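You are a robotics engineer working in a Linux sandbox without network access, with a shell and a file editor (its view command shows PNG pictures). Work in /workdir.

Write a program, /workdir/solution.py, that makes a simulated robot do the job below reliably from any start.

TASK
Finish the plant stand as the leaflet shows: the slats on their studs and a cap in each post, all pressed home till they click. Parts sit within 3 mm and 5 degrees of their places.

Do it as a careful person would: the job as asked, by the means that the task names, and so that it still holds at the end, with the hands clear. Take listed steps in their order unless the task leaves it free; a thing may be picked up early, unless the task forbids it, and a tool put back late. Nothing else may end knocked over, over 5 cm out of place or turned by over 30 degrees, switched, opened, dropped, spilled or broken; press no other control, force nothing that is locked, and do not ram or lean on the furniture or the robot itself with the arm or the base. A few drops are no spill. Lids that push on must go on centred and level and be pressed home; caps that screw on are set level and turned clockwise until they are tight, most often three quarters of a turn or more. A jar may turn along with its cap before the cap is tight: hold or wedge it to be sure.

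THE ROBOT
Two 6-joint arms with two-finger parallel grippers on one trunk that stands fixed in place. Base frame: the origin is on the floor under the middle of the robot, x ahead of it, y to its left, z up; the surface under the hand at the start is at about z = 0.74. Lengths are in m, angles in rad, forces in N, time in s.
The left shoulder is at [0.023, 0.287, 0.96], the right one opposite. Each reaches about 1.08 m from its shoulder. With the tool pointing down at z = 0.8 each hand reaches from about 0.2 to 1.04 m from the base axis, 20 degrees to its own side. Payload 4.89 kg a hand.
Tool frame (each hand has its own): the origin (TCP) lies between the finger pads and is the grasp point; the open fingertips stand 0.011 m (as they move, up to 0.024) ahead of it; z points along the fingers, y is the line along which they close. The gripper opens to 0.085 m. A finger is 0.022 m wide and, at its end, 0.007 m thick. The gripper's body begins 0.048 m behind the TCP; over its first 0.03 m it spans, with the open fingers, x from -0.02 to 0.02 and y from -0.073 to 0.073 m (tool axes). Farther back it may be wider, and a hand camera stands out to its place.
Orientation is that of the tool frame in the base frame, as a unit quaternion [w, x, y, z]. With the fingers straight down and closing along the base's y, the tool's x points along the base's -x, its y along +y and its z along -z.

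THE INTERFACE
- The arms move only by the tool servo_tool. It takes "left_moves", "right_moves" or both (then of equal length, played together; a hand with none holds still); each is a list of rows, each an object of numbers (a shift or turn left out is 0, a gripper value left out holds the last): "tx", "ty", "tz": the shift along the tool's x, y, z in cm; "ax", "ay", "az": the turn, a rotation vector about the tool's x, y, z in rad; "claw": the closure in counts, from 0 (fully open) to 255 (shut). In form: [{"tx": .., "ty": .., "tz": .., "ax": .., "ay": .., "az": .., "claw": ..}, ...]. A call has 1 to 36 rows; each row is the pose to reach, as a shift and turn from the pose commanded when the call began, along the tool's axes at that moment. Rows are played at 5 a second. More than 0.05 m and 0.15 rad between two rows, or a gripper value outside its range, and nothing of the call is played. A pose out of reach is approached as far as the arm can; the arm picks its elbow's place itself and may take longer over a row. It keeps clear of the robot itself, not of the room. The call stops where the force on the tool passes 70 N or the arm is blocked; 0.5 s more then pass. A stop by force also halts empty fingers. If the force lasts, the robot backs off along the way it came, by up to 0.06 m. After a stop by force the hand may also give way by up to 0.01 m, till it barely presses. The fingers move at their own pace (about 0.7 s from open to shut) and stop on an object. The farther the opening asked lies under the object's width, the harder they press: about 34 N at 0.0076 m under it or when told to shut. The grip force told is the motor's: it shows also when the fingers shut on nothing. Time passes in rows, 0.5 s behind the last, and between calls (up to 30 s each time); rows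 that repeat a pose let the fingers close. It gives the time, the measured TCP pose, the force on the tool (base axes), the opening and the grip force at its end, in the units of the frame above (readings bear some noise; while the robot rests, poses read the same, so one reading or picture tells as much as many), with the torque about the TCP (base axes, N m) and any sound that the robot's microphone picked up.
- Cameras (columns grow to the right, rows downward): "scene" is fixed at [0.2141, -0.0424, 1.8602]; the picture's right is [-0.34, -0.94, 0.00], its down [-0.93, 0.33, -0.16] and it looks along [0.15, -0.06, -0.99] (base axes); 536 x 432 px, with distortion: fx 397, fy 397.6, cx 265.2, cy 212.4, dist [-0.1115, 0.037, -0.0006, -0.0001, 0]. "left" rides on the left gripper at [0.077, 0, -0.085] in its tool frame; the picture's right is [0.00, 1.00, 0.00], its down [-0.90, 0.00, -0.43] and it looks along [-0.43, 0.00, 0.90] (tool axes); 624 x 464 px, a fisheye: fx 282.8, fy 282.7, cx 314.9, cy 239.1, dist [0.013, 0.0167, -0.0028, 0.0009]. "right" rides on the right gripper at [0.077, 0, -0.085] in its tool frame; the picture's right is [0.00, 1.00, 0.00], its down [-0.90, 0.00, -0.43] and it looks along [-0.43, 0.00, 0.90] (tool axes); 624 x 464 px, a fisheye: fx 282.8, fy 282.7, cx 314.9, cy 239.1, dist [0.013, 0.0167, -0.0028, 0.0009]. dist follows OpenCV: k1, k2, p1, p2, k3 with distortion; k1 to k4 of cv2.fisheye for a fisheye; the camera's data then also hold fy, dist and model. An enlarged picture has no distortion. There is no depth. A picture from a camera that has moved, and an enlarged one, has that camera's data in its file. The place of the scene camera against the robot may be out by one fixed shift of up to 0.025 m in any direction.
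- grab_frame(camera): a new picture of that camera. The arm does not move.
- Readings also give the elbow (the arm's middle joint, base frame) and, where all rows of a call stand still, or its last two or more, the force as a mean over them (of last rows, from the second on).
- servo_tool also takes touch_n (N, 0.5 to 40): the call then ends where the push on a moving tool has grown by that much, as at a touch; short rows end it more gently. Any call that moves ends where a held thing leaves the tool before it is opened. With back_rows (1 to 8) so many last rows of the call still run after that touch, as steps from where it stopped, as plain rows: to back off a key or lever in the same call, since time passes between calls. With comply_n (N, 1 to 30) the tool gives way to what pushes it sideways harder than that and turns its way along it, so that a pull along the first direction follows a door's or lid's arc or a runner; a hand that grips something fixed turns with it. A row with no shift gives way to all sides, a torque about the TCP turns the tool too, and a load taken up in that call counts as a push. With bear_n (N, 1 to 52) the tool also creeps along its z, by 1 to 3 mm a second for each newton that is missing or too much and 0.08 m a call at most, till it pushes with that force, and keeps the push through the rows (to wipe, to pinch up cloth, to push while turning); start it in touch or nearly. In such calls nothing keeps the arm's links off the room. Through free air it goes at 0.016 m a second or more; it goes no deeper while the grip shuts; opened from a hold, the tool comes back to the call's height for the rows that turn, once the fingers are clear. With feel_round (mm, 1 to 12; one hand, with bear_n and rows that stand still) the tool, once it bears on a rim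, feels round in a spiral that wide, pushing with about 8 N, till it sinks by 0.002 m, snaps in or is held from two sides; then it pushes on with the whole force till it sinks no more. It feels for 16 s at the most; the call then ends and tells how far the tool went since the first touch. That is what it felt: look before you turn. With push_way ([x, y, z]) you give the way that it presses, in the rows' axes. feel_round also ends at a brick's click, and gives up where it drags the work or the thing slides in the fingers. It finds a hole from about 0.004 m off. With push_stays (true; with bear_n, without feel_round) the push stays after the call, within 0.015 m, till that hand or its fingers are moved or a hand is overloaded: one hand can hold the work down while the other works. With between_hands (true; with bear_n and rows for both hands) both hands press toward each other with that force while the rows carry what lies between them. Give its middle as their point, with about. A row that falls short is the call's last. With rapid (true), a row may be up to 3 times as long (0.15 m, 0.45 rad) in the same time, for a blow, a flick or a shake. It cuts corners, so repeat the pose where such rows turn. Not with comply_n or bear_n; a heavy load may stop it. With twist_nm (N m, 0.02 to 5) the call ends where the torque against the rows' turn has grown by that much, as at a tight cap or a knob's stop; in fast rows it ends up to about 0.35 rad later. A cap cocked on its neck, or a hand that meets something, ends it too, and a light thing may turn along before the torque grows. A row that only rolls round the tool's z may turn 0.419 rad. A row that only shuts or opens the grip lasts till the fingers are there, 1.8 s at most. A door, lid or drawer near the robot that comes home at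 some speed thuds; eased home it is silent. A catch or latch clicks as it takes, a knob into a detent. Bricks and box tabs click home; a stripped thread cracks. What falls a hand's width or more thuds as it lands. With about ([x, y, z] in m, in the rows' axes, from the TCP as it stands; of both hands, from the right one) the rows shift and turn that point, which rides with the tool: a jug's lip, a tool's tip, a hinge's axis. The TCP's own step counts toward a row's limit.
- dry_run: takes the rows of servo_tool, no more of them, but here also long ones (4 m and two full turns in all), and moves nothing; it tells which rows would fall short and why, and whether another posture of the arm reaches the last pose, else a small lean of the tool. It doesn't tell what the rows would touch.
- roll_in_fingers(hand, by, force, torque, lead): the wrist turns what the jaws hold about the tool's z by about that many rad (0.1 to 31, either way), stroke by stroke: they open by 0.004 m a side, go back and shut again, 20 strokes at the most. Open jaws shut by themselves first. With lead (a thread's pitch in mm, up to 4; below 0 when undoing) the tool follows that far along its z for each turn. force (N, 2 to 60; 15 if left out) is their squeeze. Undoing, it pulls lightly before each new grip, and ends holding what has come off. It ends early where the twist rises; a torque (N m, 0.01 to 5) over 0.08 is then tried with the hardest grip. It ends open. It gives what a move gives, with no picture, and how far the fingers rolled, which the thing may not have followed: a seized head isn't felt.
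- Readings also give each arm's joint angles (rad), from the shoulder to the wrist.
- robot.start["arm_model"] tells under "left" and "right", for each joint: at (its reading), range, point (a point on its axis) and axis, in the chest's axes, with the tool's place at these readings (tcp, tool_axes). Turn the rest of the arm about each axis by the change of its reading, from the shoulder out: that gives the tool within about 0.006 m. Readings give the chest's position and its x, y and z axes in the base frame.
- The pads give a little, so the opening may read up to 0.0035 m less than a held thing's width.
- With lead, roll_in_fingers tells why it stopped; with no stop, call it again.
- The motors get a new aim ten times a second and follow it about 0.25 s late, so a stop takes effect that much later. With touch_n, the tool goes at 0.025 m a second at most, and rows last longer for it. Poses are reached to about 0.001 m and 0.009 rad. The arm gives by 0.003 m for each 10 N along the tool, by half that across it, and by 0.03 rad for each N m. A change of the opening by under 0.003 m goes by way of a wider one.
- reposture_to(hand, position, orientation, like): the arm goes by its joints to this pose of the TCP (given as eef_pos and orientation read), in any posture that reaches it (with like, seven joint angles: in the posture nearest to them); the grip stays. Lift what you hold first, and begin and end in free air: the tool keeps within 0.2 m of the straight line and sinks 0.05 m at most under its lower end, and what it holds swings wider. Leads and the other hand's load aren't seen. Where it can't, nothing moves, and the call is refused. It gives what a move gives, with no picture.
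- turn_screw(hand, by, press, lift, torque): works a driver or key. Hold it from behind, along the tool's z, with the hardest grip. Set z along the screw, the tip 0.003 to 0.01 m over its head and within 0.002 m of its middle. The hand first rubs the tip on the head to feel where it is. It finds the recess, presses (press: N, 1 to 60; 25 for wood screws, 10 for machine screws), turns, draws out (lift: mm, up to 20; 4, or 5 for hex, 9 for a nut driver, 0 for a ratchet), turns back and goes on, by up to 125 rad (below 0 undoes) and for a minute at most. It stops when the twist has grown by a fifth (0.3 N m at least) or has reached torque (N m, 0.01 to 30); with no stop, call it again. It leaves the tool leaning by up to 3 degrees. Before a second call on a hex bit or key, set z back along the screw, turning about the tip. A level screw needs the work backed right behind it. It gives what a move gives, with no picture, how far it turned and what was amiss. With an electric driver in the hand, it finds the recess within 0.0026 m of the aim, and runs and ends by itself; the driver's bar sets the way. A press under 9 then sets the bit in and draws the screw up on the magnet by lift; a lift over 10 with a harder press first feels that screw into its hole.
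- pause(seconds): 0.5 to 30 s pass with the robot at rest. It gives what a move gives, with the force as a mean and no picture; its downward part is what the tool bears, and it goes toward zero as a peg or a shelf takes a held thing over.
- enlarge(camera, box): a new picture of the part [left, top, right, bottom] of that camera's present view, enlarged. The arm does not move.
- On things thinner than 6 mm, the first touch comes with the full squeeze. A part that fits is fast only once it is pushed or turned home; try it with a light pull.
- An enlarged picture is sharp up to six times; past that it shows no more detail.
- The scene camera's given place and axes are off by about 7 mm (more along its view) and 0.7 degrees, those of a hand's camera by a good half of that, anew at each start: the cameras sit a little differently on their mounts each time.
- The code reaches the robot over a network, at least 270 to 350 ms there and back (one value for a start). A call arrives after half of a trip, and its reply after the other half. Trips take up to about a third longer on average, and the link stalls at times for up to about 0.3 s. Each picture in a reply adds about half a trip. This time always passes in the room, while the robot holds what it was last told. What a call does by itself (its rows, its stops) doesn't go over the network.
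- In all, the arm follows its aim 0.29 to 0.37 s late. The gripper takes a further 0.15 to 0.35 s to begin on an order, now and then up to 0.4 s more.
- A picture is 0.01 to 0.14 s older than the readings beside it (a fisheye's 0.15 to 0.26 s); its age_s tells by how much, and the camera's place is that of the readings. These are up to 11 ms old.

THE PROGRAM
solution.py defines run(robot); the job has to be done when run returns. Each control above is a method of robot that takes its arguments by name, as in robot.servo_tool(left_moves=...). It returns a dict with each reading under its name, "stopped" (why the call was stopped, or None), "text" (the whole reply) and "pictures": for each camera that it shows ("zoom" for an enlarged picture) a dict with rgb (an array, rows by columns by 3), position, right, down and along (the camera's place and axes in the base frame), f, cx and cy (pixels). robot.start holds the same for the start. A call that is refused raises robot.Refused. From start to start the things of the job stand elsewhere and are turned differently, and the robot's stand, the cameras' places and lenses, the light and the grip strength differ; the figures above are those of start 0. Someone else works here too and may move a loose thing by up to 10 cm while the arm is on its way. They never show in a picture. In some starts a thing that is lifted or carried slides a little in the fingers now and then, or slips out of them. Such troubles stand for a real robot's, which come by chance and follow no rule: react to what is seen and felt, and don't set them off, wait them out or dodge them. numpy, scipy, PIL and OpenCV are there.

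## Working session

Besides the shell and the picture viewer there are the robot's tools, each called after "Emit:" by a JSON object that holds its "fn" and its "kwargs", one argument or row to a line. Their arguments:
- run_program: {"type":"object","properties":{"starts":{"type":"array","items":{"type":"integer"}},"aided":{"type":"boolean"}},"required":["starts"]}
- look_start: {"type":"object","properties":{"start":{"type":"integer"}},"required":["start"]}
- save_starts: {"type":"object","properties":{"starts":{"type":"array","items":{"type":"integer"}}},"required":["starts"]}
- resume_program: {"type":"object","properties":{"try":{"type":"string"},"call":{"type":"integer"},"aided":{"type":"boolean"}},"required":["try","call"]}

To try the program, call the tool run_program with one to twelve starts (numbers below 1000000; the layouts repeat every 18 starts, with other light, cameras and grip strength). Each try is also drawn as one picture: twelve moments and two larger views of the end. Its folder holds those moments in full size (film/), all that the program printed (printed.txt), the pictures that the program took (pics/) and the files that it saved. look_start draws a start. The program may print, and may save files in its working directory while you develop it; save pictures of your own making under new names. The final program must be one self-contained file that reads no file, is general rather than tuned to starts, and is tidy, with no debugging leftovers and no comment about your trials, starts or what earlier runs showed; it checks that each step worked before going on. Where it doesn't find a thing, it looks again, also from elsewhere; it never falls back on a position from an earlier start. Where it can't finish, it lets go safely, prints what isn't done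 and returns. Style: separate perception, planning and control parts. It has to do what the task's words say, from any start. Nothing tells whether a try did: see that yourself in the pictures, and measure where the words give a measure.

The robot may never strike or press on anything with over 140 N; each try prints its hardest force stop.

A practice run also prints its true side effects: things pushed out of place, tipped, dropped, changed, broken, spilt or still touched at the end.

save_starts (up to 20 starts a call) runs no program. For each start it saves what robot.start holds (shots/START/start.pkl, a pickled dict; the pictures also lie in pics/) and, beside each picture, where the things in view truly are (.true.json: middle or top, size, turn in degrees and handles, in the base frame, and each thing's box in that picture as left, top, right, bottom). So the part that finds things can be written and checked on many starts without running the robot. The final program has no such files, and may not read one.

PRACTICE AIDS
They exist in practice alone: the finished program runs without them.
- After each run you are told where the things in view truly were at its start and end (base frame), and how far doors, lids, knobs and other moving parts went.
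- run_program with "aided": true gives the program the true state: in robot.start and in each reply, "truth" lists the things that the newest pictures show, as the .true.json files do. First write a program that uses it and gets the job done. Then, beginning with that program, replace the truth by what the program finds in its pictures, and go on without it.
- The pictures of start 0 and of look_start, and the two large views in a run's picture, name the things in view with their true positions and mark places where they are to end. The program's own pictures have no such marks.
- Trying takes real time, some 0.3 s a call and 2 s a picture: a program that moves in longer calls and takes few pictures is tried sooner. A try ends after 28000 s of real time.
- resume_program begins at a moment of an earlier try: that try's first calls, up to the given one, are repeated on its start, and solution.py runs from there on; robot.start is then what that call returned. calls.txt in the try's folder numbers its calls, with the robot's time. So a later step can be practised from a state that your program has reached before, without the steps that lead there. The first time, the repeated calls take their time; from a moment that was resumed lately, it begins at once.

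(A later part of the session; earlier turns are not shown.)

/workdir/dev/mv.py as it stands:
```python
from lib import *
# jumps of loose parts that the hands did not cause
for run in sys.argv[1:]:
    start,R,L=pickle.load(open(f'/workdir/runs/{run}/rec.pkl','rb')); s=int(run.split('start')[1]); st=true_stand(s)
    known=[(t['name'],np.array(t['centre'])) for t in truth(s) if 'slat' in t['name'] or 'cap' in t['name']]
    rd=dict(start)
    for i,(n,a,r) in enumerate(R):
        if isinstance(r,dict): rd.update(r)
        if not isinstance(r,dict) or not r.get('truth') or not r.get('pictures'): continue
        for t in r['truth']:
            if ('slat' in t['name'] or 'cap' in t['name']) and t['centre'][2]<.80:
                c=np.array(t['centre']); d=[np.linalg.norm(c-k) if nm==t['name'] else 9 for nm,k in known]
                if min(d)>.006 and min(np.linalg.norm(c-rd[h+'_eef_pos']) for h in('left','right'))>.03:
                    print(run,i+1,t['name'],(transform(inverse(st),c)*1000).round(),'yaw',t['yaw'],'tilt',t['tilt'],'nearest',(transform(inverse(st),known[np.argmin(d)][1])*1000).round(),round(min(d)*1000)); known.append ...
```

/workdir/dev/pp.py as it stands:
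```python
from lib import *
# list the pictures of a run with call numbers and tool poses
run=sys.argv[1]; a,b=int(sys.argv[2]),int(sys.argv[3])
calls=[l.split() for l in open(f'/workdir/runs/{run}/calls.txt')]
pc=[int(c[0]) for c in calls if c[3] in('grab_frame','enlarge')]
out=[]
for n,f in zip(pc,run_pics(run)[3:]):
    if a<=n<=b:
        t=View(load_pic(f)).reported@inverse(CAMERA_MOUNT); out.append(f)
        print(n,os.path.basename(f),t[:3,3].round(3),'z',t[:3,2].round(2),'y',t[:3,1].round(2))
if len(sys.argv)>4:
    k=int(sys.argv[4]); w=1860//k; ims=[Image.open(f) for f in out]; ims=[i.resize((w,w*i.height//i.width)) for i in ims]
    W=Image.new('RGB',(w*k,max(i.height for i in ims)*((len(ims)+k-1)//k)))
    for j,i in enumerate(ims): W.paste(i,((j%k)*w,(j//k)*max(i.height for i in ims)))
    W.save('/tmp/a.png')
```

```bash
cd /workdir; grep -n -E "@@|!!|plan_transfer|plan_shove|feel" runs/017_start6/log.txt | cut -c1-170 | sed -n 1,110p
```

```text
39:@@ TEST push slat [901.2  67.1 757.6] [-0.7 -0.7 -0. ] 0.0473538710316795 1
40:#63 feel   F5 left-0.2 off[ 0.4  0.6 -0.2] f[-0.6  0.6  0.1] 
41:#64 feel   F3.5 left-0.1 off[ 0.2 -0.3  0.8] f[1.2 1.5 0.3] 
47:@@ TEST push cap [594.3 -32.7 766.8] [ 0.7 -0.7  0. ] 0.028642383473648322 2
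48:#79 feel   F5 left0.1 off[-0.2  0.3 -0.1] f[ 0.3 -0.5 -0.5] 
49:#80 feel   F3.5 left-0.3 off[-0.  -0.4 -0.2] f[ 0.  -1.1 -0.6] 
55:#90 plan_transfer === low slat 1 None (6s)
56:#90 plan_shove None 
57:!! low slat 1: there is no way to take that slat
64:#94 plan_transfer === low slat 1 left seat lean12/12 open52 cost1.41 
65:#98 feel   F5 left0.5 off[ 0.5 -0.3  0.6] f[-0.3  0.2  0.4] 
68:#101 feel   F8 left0.4 off[ 0.6 -0.7 -0.4] f[-0.3  0.3 -0.3] 
69:@@ TEST drop low slat 1 [-3.6  1.2 17.2]
70:!! low slat 1: the slat has left the fingers
91:#120 plan_transfer === low slat 1 right seat lean25/0 open52 cost0.62 
92:#123 feel   F5 left-0.3 off[-0.4 -0.1 -0.2] f[ 0.3 -0.2  0.8] 
95:#126 feel   F8 left-0.1 off[ 0.4 -0.4  0.1] f[-0.1  0.  -0.1] 
99:#132 feel   F5 left1.1 off[ 0.1 -0.8  1.1] f[-0.9  0.3 -0.4] 
101:#137 feel   F5 left0.3 off[ 0.  -0.   0.3] f[ 0.4 -0.4 -0.2] 
103:#138 feel   F20 left17.2 off[ 0.3  0.2 17.2] f[-0.8  0.7  1.6] 
109:#147 plan_transfer === low slat 2 left seat lean0/0 open44 cost1.03 
110:!! low slat 2: the slat is no longer where it was
119:#156 plan_transfer === low slat 2 right seat lean0/0 open52 cost0.29 
120:#161 feel   F5 left-1.0 off[ 0.6  0.5 -1. ] f[ 0.5  0.4 -0.2] 
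123:#164 feel   F8 left0.2 off[ 0.6 -0.3 -0.2] f[-0.5 -1.3 -0.3] 
127:#171 feel   F5 left-0.0 off[-0.  -0.1 -0. ] f[-0.4  0.7 -0.7] 
129:#176 feel   F5 left-0.4 off[-0.2  0.1 -0.4] f[ 0.   0.2 -0.1] 
131:#177 feel   F20 left17.4 off[ 0.1  0.  17.4] f[-1.1 -0.4  3. ] 
139:#183 plan_transfer === low slat 3 right seat lean0/0 open52 cost0.20 
140:#187 feel   F5 left-0.7 off[ 0.9  0.  -0.7] f[0.5 0.8 0. ] 
143:#190 feel   F8 left-0.2 off[-0.4  0.1  0.2] f[-0.6  0.5 -0.8] 
147:#198 feel   F5 left-0.4 off[-0.2  0.5 -0.4] f[-0.4  0.3 -1. ] 
149:#203 feel   F5 left-0.2 off[-0.5 -0.3 -0.2] f[ 0.2 -0.6 -0.4] 
151:#204 feel   F20 left17.4 off[ 0.8 -0.1 17.4] f[ 0.  -0.7  1.8] 
156:#209 plan_transfer === high slat 1 left seat lean13/0 open52 cost1.38 
157:#215 feel   F5 left-0.2 off[ 0.3 -0.2 -0.1] f[0.6 0.5 0.2] 
160:#218 feel   F8 left-0.2 off[-0.2  0.1  0.2] f[ 0.8  0.6 -1. ] 
164:#224 feel   F5 left-1.2 off[-0.8 -0.2 -1.2] f[ 0.8 -0.6 -1.4] 
166:#230 feel   F5 left-0.1 off[-0.   0.1 -0.1] f[ 0.4 -0.1 -0.2] 
168:#231 feel   F20 left17.8 off[-0.3  0.4 17.8] f[ 0.4 -0.6  0.9] 
173:#236 plan_transfer === high slat 2 None (3s)
174:#236 plan_shove None 
175:!! high slat 2: there is no way to take that slat
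190:#250 plan_transfer === high slat 2 left seat lean24/24 open52 cost3.40 
191:#254 feel   F5 left3.7 off[0.2 0.3 4. ] f[ 0.8 -0.7  2.1] 
192:!! high slat 2: the fingers met something on their way to the slat
199:#259 plan_transfer === high slat 2 left seat lean24/24 open52 cost3.40 
200:#263 feel   F5 left4.5 off[-1.1  1.2  4.2] f[ 0.6  1.  -0.1] 
201:!! high slat 2: the fingers met something on their way to the slat
207:#269 plan_transfer === high slat 2 None (4s)
208:#269 plan_shove None 
209:!! high slat 2: there is no way to take that slat
216:#273 plan_transfer === high slat 2 left seat lean24/24 open52 cost3.40 
217:#278 feel   F5 left4.1 off[-1.1  1.   3.8] f[0.4 1.1 1.1] 
218:!! high slat 2: the fingers met something on their way to the slat
224:#284 plan_transfer === high slat 2 None (4s)
225:#284 plan_shove None 
226:!! high slat 2: there is no way to take that slat
232:#288 plan_transfer === high slat 2 left seat lean24/24 open52 cost3.40 
233:#293 feel   F5 left3.3 off[-1.   0.8  3.1] f[ 0.1 -0.5  2.1] 
234:!! high slat 2: the fingers met something on their way to the slat
240:#299 plan_transfer === high slat 2 None (4s)
241:#299 plan_shove None 
242:!! high slat 2: there is no way to take that slat
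248:#303 plan_transfer === high slat 2 left seat lean24/24 open52 cost3.40 
249:#307 feel   F5 left3.2 off[-0.4  0.9  3.1] f[0.3 0.4 0. ] 
250:!! high slat 2: the fingers met something on their way to the slat
256:#313 plan_transfer === high slat 2 None (3s)
257:#313 plan_shove None 
258:!! high slat 2: there is no way to take that slat
264:#317 plan_transfer === high slat 2 left seat lean24/24 open52 cost3.40 
265:#321 feel   F5 left3.2 off[-1.2  0.4  3.1] f[ 0.1 -0.4  0.2] 
266:!! high slat 2: the fingers met something on their way to the slat
273:#326 plan_transfer === high slat 3 left seat lean24/24 open52 cost3.35 
274:#330 feel   F5 left2.7 off[-1.3  0.5  2.4] f[-0.1 -0.3  0.2] 
275:!! high slat 3: the fingers met something on their way to the slat
281:#336 plan_transfer === high slat 3 None (4s)
282:#336 plan_shove None 
283:!! high slat 3: there is no way to take that slat
290:#340 plan_transfer === high slat 3 left seat lean24/24 open52 cost3.35 
291:#344 feel   F5 left2.5 off[-1.7  0.4  2. ] f[ 0.3 -0.6 -0.6] 
294:#347 feel   F8 left0.6 off[ 0.4 -0.1 -0.6] f[ 0.4 -0.1 -1.1] 
295:@@ TEST drop high slat 3 [28.8 -1.9 12.4]
296:!! high slat 3: the slat has left the fingers
318:#378 plan_transfer === high slat 3 None (6s)
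319:#378 plan_shove None 
320:!! high slat 3: there is no way to take that slat
326:#382 plan_transfer === high slat 3 None (5s)
327:#382 plan_shove None 
328:!! high slat 3: there is no way to take that slat
333:#386 plan_transfer === high slat 3 None (5s)
334:#386 plan_shove None 
335:!! high slat 3: there is no way to take that slat
340:#390 plan_transfer === high slat 3 None (5s)
341:#390 plan_shove None 
342:!! high slat 3: there is no way to take that slat
347:#394 plan_transfer === high slat 3 None (5s)
348:#394 plan_shove None 
349:!! high slat 3: there is no way to take that slat
354:#398 plan_transfer === high slat 3 None (5s)
355:#398 plan_shove None 
356:!! high slat 3: there is no way to take that slat
361:#402 plan_transfer === high slat 3 None (5s)
362:#402 plan_shove None 
363:!! high slat 3: there is no way to take that slat
368:#406 plan_transfer === high slat 3 None (5s)
369:#406 plan_shove None 
370:!! high slat 3: there is no way to take that slat
376:#410 plan_transfer === cap 1 left seat lean18/18 open47 cost2.29 
377:#413 feel   F5 left-0.0 off[-0.8  0.2 -0.2] f[ 0.7  1.  -0.2] 
```

View /workdir/runs/017_start6/film.png

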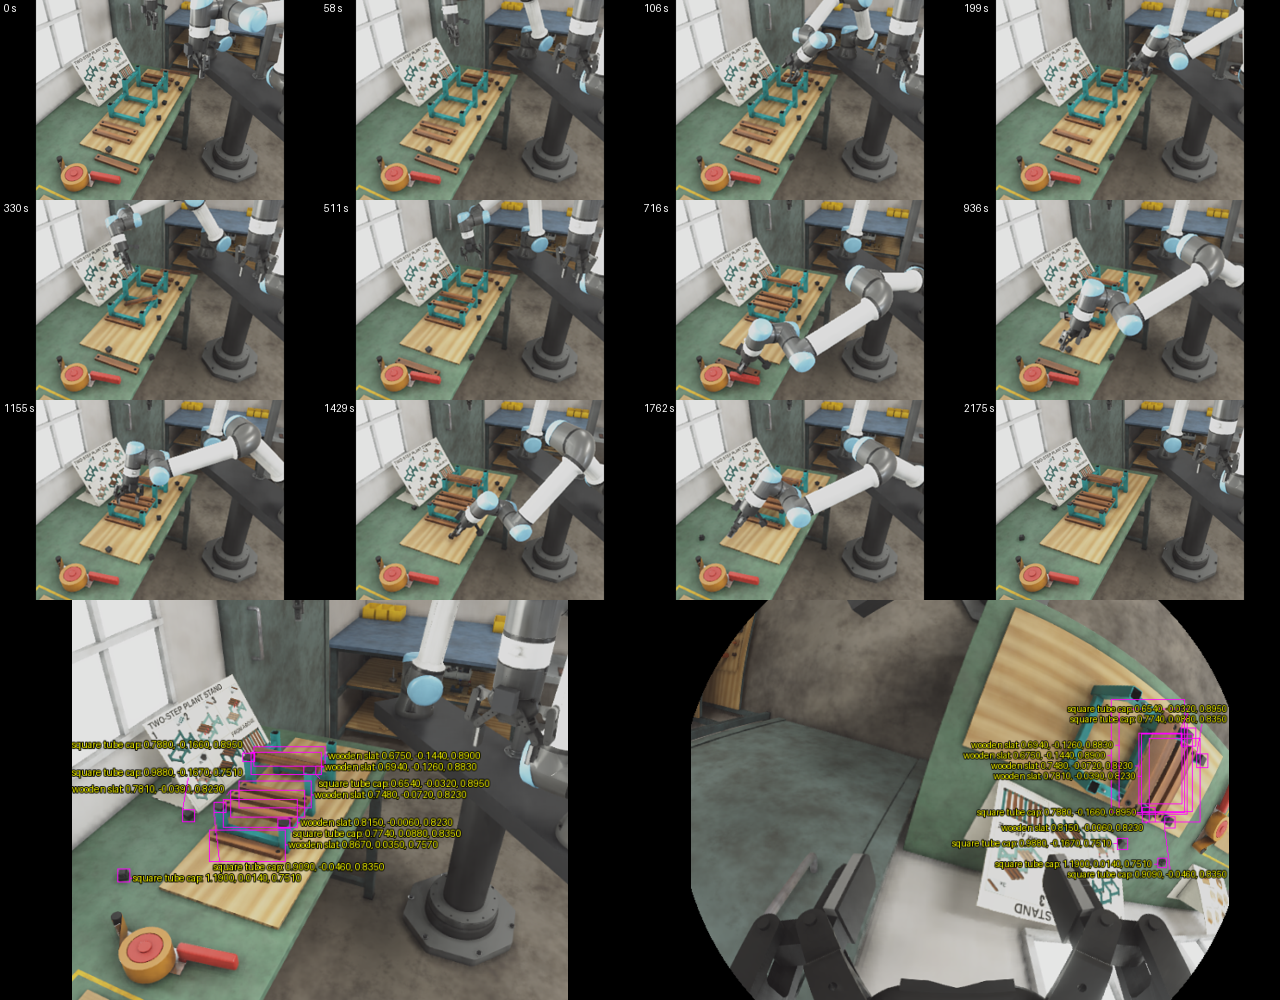

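```bash
cd /workdir; sed -n 170,200p runs/017_start6/log.txt | cut -c1-190; python3 dev/pp.py 017_start6 243 259 3; python3 dev/mv.py 017_start6 017_start1 017_start11
```

```text
#236 measure_part    slat [864.7  34.5 757. ] ag1.00/1.00 n265 [866.7  34.8] z757.4 tilt0 err[-0.3 -0.2  0.4] yaw-45/-135 tilt0/0 
#236 measure_part    cap [678.   81.  766.9] ag0.22/0.00 n13 [677.5  82. ] z767.1 tilt1 err[-1.7 -0.  -0.4] yaw72/-109 tilt1/0 
#236 update_parts 2 slats 6 caps 
#236 plan_transfer === high slat 2 None (3s)
#236 plan_shove None 
!! high slat 2: there is no way to take that slat
#241 measure_part    slat [970.8 284.9 747.4] ag0.00/0.00 n356 [970.8 284.9] z747.4 tilt0 err[-85.2  15.9   0.4] yaw-45/47 tilt0/0 
#243 measure_part    slat [970.8 284.9 747.4] ag0.00/0.00 n534 [970.8 284.9] z747.4 tilt0 err[-85.2  15.9   0.4] yaw-45/47 tilt0/0 
#246 measure_part    slat [970.8 284.9 747.4] ag0.05/0.00 n520 [981.2 289.5] z762.9 tilt153 err[-74.8  20.5  15.9] yaw-43/47 tilt153/0 
#246 measure_part    slat [970.8 284.9 747.4] ag0.05/0.00 n520 [981.2 289.5] z762.9 tilt153 err[-74.8  20.5  15.9] yaw-43/47 tilt153/0 
#246 measure_part    cap [983.8 199.6 767. ] ag0.92/0.00 n398 [983.5 200.1] z767.2 tilt0 err[-0.5  0.1 -0.3] yaw31/31 tilt0/0 
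#246 measure_part    cap [811.6 316.9 752.8] ag0.92/0.00 n175 [811.7 316.9] z752.9 tilt77 err[-0.4  0.6 -0.6] yaw98/-84 tilt77/77 
#246 measure_part    slat [1051.4  269.3  757. ] ag0.88/0.91 n707 [1055.5  269.6] z747.2 tilt0 err[-0.5  0.6  0.2] yaw-43/47 tilt0/0 
#246 admit slat [1055.5  269.6  747.2] ag0.88 True err[-0.5  0.6  0.2] yaw-43/47 tilt0/0 
#246 update_parts 2 slats 6 caps (3s)
#250 measure_part    slat [1055.5  269.6  747.2] ag0.99/1.00 n334 [1055.4  269.6] z747.5 tilt0 err[-0.6  0.6  0.5] yaw-43/47 tilt0/0 
#250 measure_part    slat [1055.5  269.6  747.2] ag0.99/1.00 n334 [1055.4  269.6] z747.5 tilt0 err[-0.6  0.6  0.5] yaw-43/47 tilt0/0 
#250 measure_part    cap [983.5 200.1 767.2] ag1.00/0.00 n209 [983.5 199.7] z767.2 tilt0 err[-0.5 -0.3 -0.3] yaw31/31 tilt0/0 
#250 measure_part    cap [1247.9  193.3  767. ] ag0.27/0.00 n233 [1231.9  192.3] z762.8 tilt77 err[254.   -6.    0.3] yaw-164/31 tilt77/0 
#250 update_parts 2 slats 6 caps 
#250 plan_transfer === high slat 2 left seat lean24/24 open52 cost3.40 
#254 feel   F5 left3.7 off[0.2 0.3 4. ] f[ 0.8 -0.7  2.1] 
!! high slat 2: the fingers met something on their way to the slat
#259 measure_part    slat [1055.7  269.7  747.5] ag0.99/1.00 n334 [1055.4  269.4] z747.2 tilt0 err[-0.6  0.4  0.2] yaw-43/47 tilt0/0 
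#259 measure_part    slat [1055.7  269.7  747.5] ag0.99/1.00 n334 [1055.4  269.4] z747.2 tilt0 err[-0.6  0.4  0.2] yaw-43/47 tilt0/0 
#259 measure_part    cap [983.5 199.7 767.2] ag1.00/0.00 n194 [983.4 199.9] z767.2 tilt0 err[-0.6 -0.1 -0.3] yaw32/31 tilt0/0 
#259 measure_part    cap [1252.3  197.6  767. ] ag0.49/0.00 n70 [1264.   200.8] z752.8 tilt77 err[276.2  -4.3  -9.7] yaw53/31 tilt77/0 
#259 admit cap [1252.3  197.6  767. ] ag0.00 True err[268.3  -2.4  -0.5] yaw0/31 tilt0/0 
#259 update_parts 2 slats 7 caps 
#259 plan_transfer === high slat 2 left seat lean24/24 open52 cost3.40 
#263 feel   F5 left4.5 off[-1.1  1.2  4.2] f[ 0.6  1.  -0.1] 
243 287_zoom.png [0.875 0.264 0.861] z [ 0.64 -0.01 -0.77] y [ 0.77 -0.    0.64]
246 290_zoom.png [0.919 0.225 0.874] z [ 0.46  0.45 -0.76] y [-0.54  0.82  0.16]
248 292_zoom.png [0.981 0.288 0.876] z [ 0.43  0.01 -0.9 ] y [-0.78 -0.5  -0.37]
250 295_zoom.png [0.981 0.353 0.849] z [ 0.46 -0.46 -0.76] y [-0.82 -0.54 -0.17]
253 298_left.png [1.011 0.311 0.817] z [ 0.29 -0.28 -0.91] y [ 0.68  0.73 -0.  ]
257 302_zoom.png [0.981 0.251 0.877] z [ 0.43  0.   -0.9 ] y [ 0.78 -0.5   0.37]
259 304_zoom.png [0.973 0.196 0.848] z [ 0.46  0.45 -0.76] y [ 0.54 -0.82 -0.16]
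017_start6 69 wooden slat [  8. 198.   7.] yaw -135.0 tilt 0 nearest [ 11. 245.   7.] 47
017_start6 85 square tube cap [-103.  -41.   11.] yaw -45.0 tilt 0 nearest [-136.  -42.   11.] 33
017_start6 149 wooden slat [-23. 497.  -3.] yaw 47.0 tilt 0 nearest [-95. 448.  -3.] 86
017_start6 419 square tube cap [237. 141.   1.] yaw -57.0 tilt 0 nearest [-25. 397.  11.] 367
017_start6 495 square tube cap [-85. 279.  11.] yaw 135.0 tilt 0 nearest [-25. 397.  11.] 133
017_start6 544 square tube cap [  78. -281.   11.] yaw -44.0 tilt 0 nearest [-137. -273.   11.] 215
017_start6 555 square tube cap [252. 412.   1.] yaw -102.0 tilt 180 nearest [237. 141.   1.] 271
017_start1 70 wooden slat [ 23. 206.   7.] yaw 91.0 tilt 0 nearest [ 22. 224.   7.] 18
017_start1 87 square tube cap [-106.  -79.   11.] yaw 0.0 tilt 0 nearest [-148.  -79.   11.] 42
017_start1 98 wooden slat [  3. 205.   7.] yaw 91.0 tilt 0 nearest [ 23. 206.   7.] 20
017_start1 140 wooden slat [ -2. 283.   7.] yaw 89.0 tilt 0 nearest [ 10. 310.   7.] 30
017_start1 214 wooden slat [ -3. 205.   7.] yaw 91.0 tilt 0 nearest [  3. 205.   7.] 6
017_start1 307 wooden slat [ -9. 205.   7.] yaw 91.0 tilt 0 nearest [ -3. 205.   7.] 6
017_start1 348 wooden slat [-20. 206.   7.] yaw 91.0 tilt 0 nearest [ -9. 205.   7.] 11
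017_start1 372 wooden slat [  -5. -282.    7.] yaw 90.0 tilt 0 nearest [  10. -310.    7.] 32
017_start1 499 square tube cap [-77. 328.  11.] yaw 69.0 tilt 180 nearest [-26. 450.   1.] 133
017_start1 525 square tube cap [ 77. 283.  12.] yaw 90.0 tilt 77 nearest [-77. 328.  11.] 160
017_start1 542 square tube cap [ 78. 277.  11.] yaw 90.0 tilt 0 nearest [ 77. 283.  12.] 6
017_start1 644 square tube cap [-153.   95.   11.] yaw 24.0 tilt 180 nearest [-186.   -1.   11.] 102
017_start1 675 square tube cap [-169.  117.   12.] yaw -89.0 tilt 77 nearest [-153.   95.   11.] 27
017_start1 696 square tube cap [-162. -244.   11.] yaw 0.0 tilt 0 nearest [-217. -299.    1.] 78
017_start11 73 wooden slat [  9. 199.   7.] yaw -136.0 tilt 0 nearest [ 11. 245.   7.] 47
017_start11 86 square tube cap [-105. -122.   11.] yaw -144.0 tilt 0 nearest [-151. -129.   11.] 47
017_start11 205 wooden slat [ -36. -293.    7.] yaw -134.0 tilt 0 nearest [  10. -310.    7.] 49
017_start11 384 square tube cap [156.  42.   1.] yaw 96.0 tilt 0 nearest [-105. -122.   11.] 308
017_start11 498 square tube cap [-163.    0.   11.] yaw -135.0 tilt 0 nearest [-151. -129.   11.] 129
017_start11 544 square tube cap [  78. -280.   11.] yaw 135.0 tilt 0 nearest [-105. -122.   11.] 242
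```

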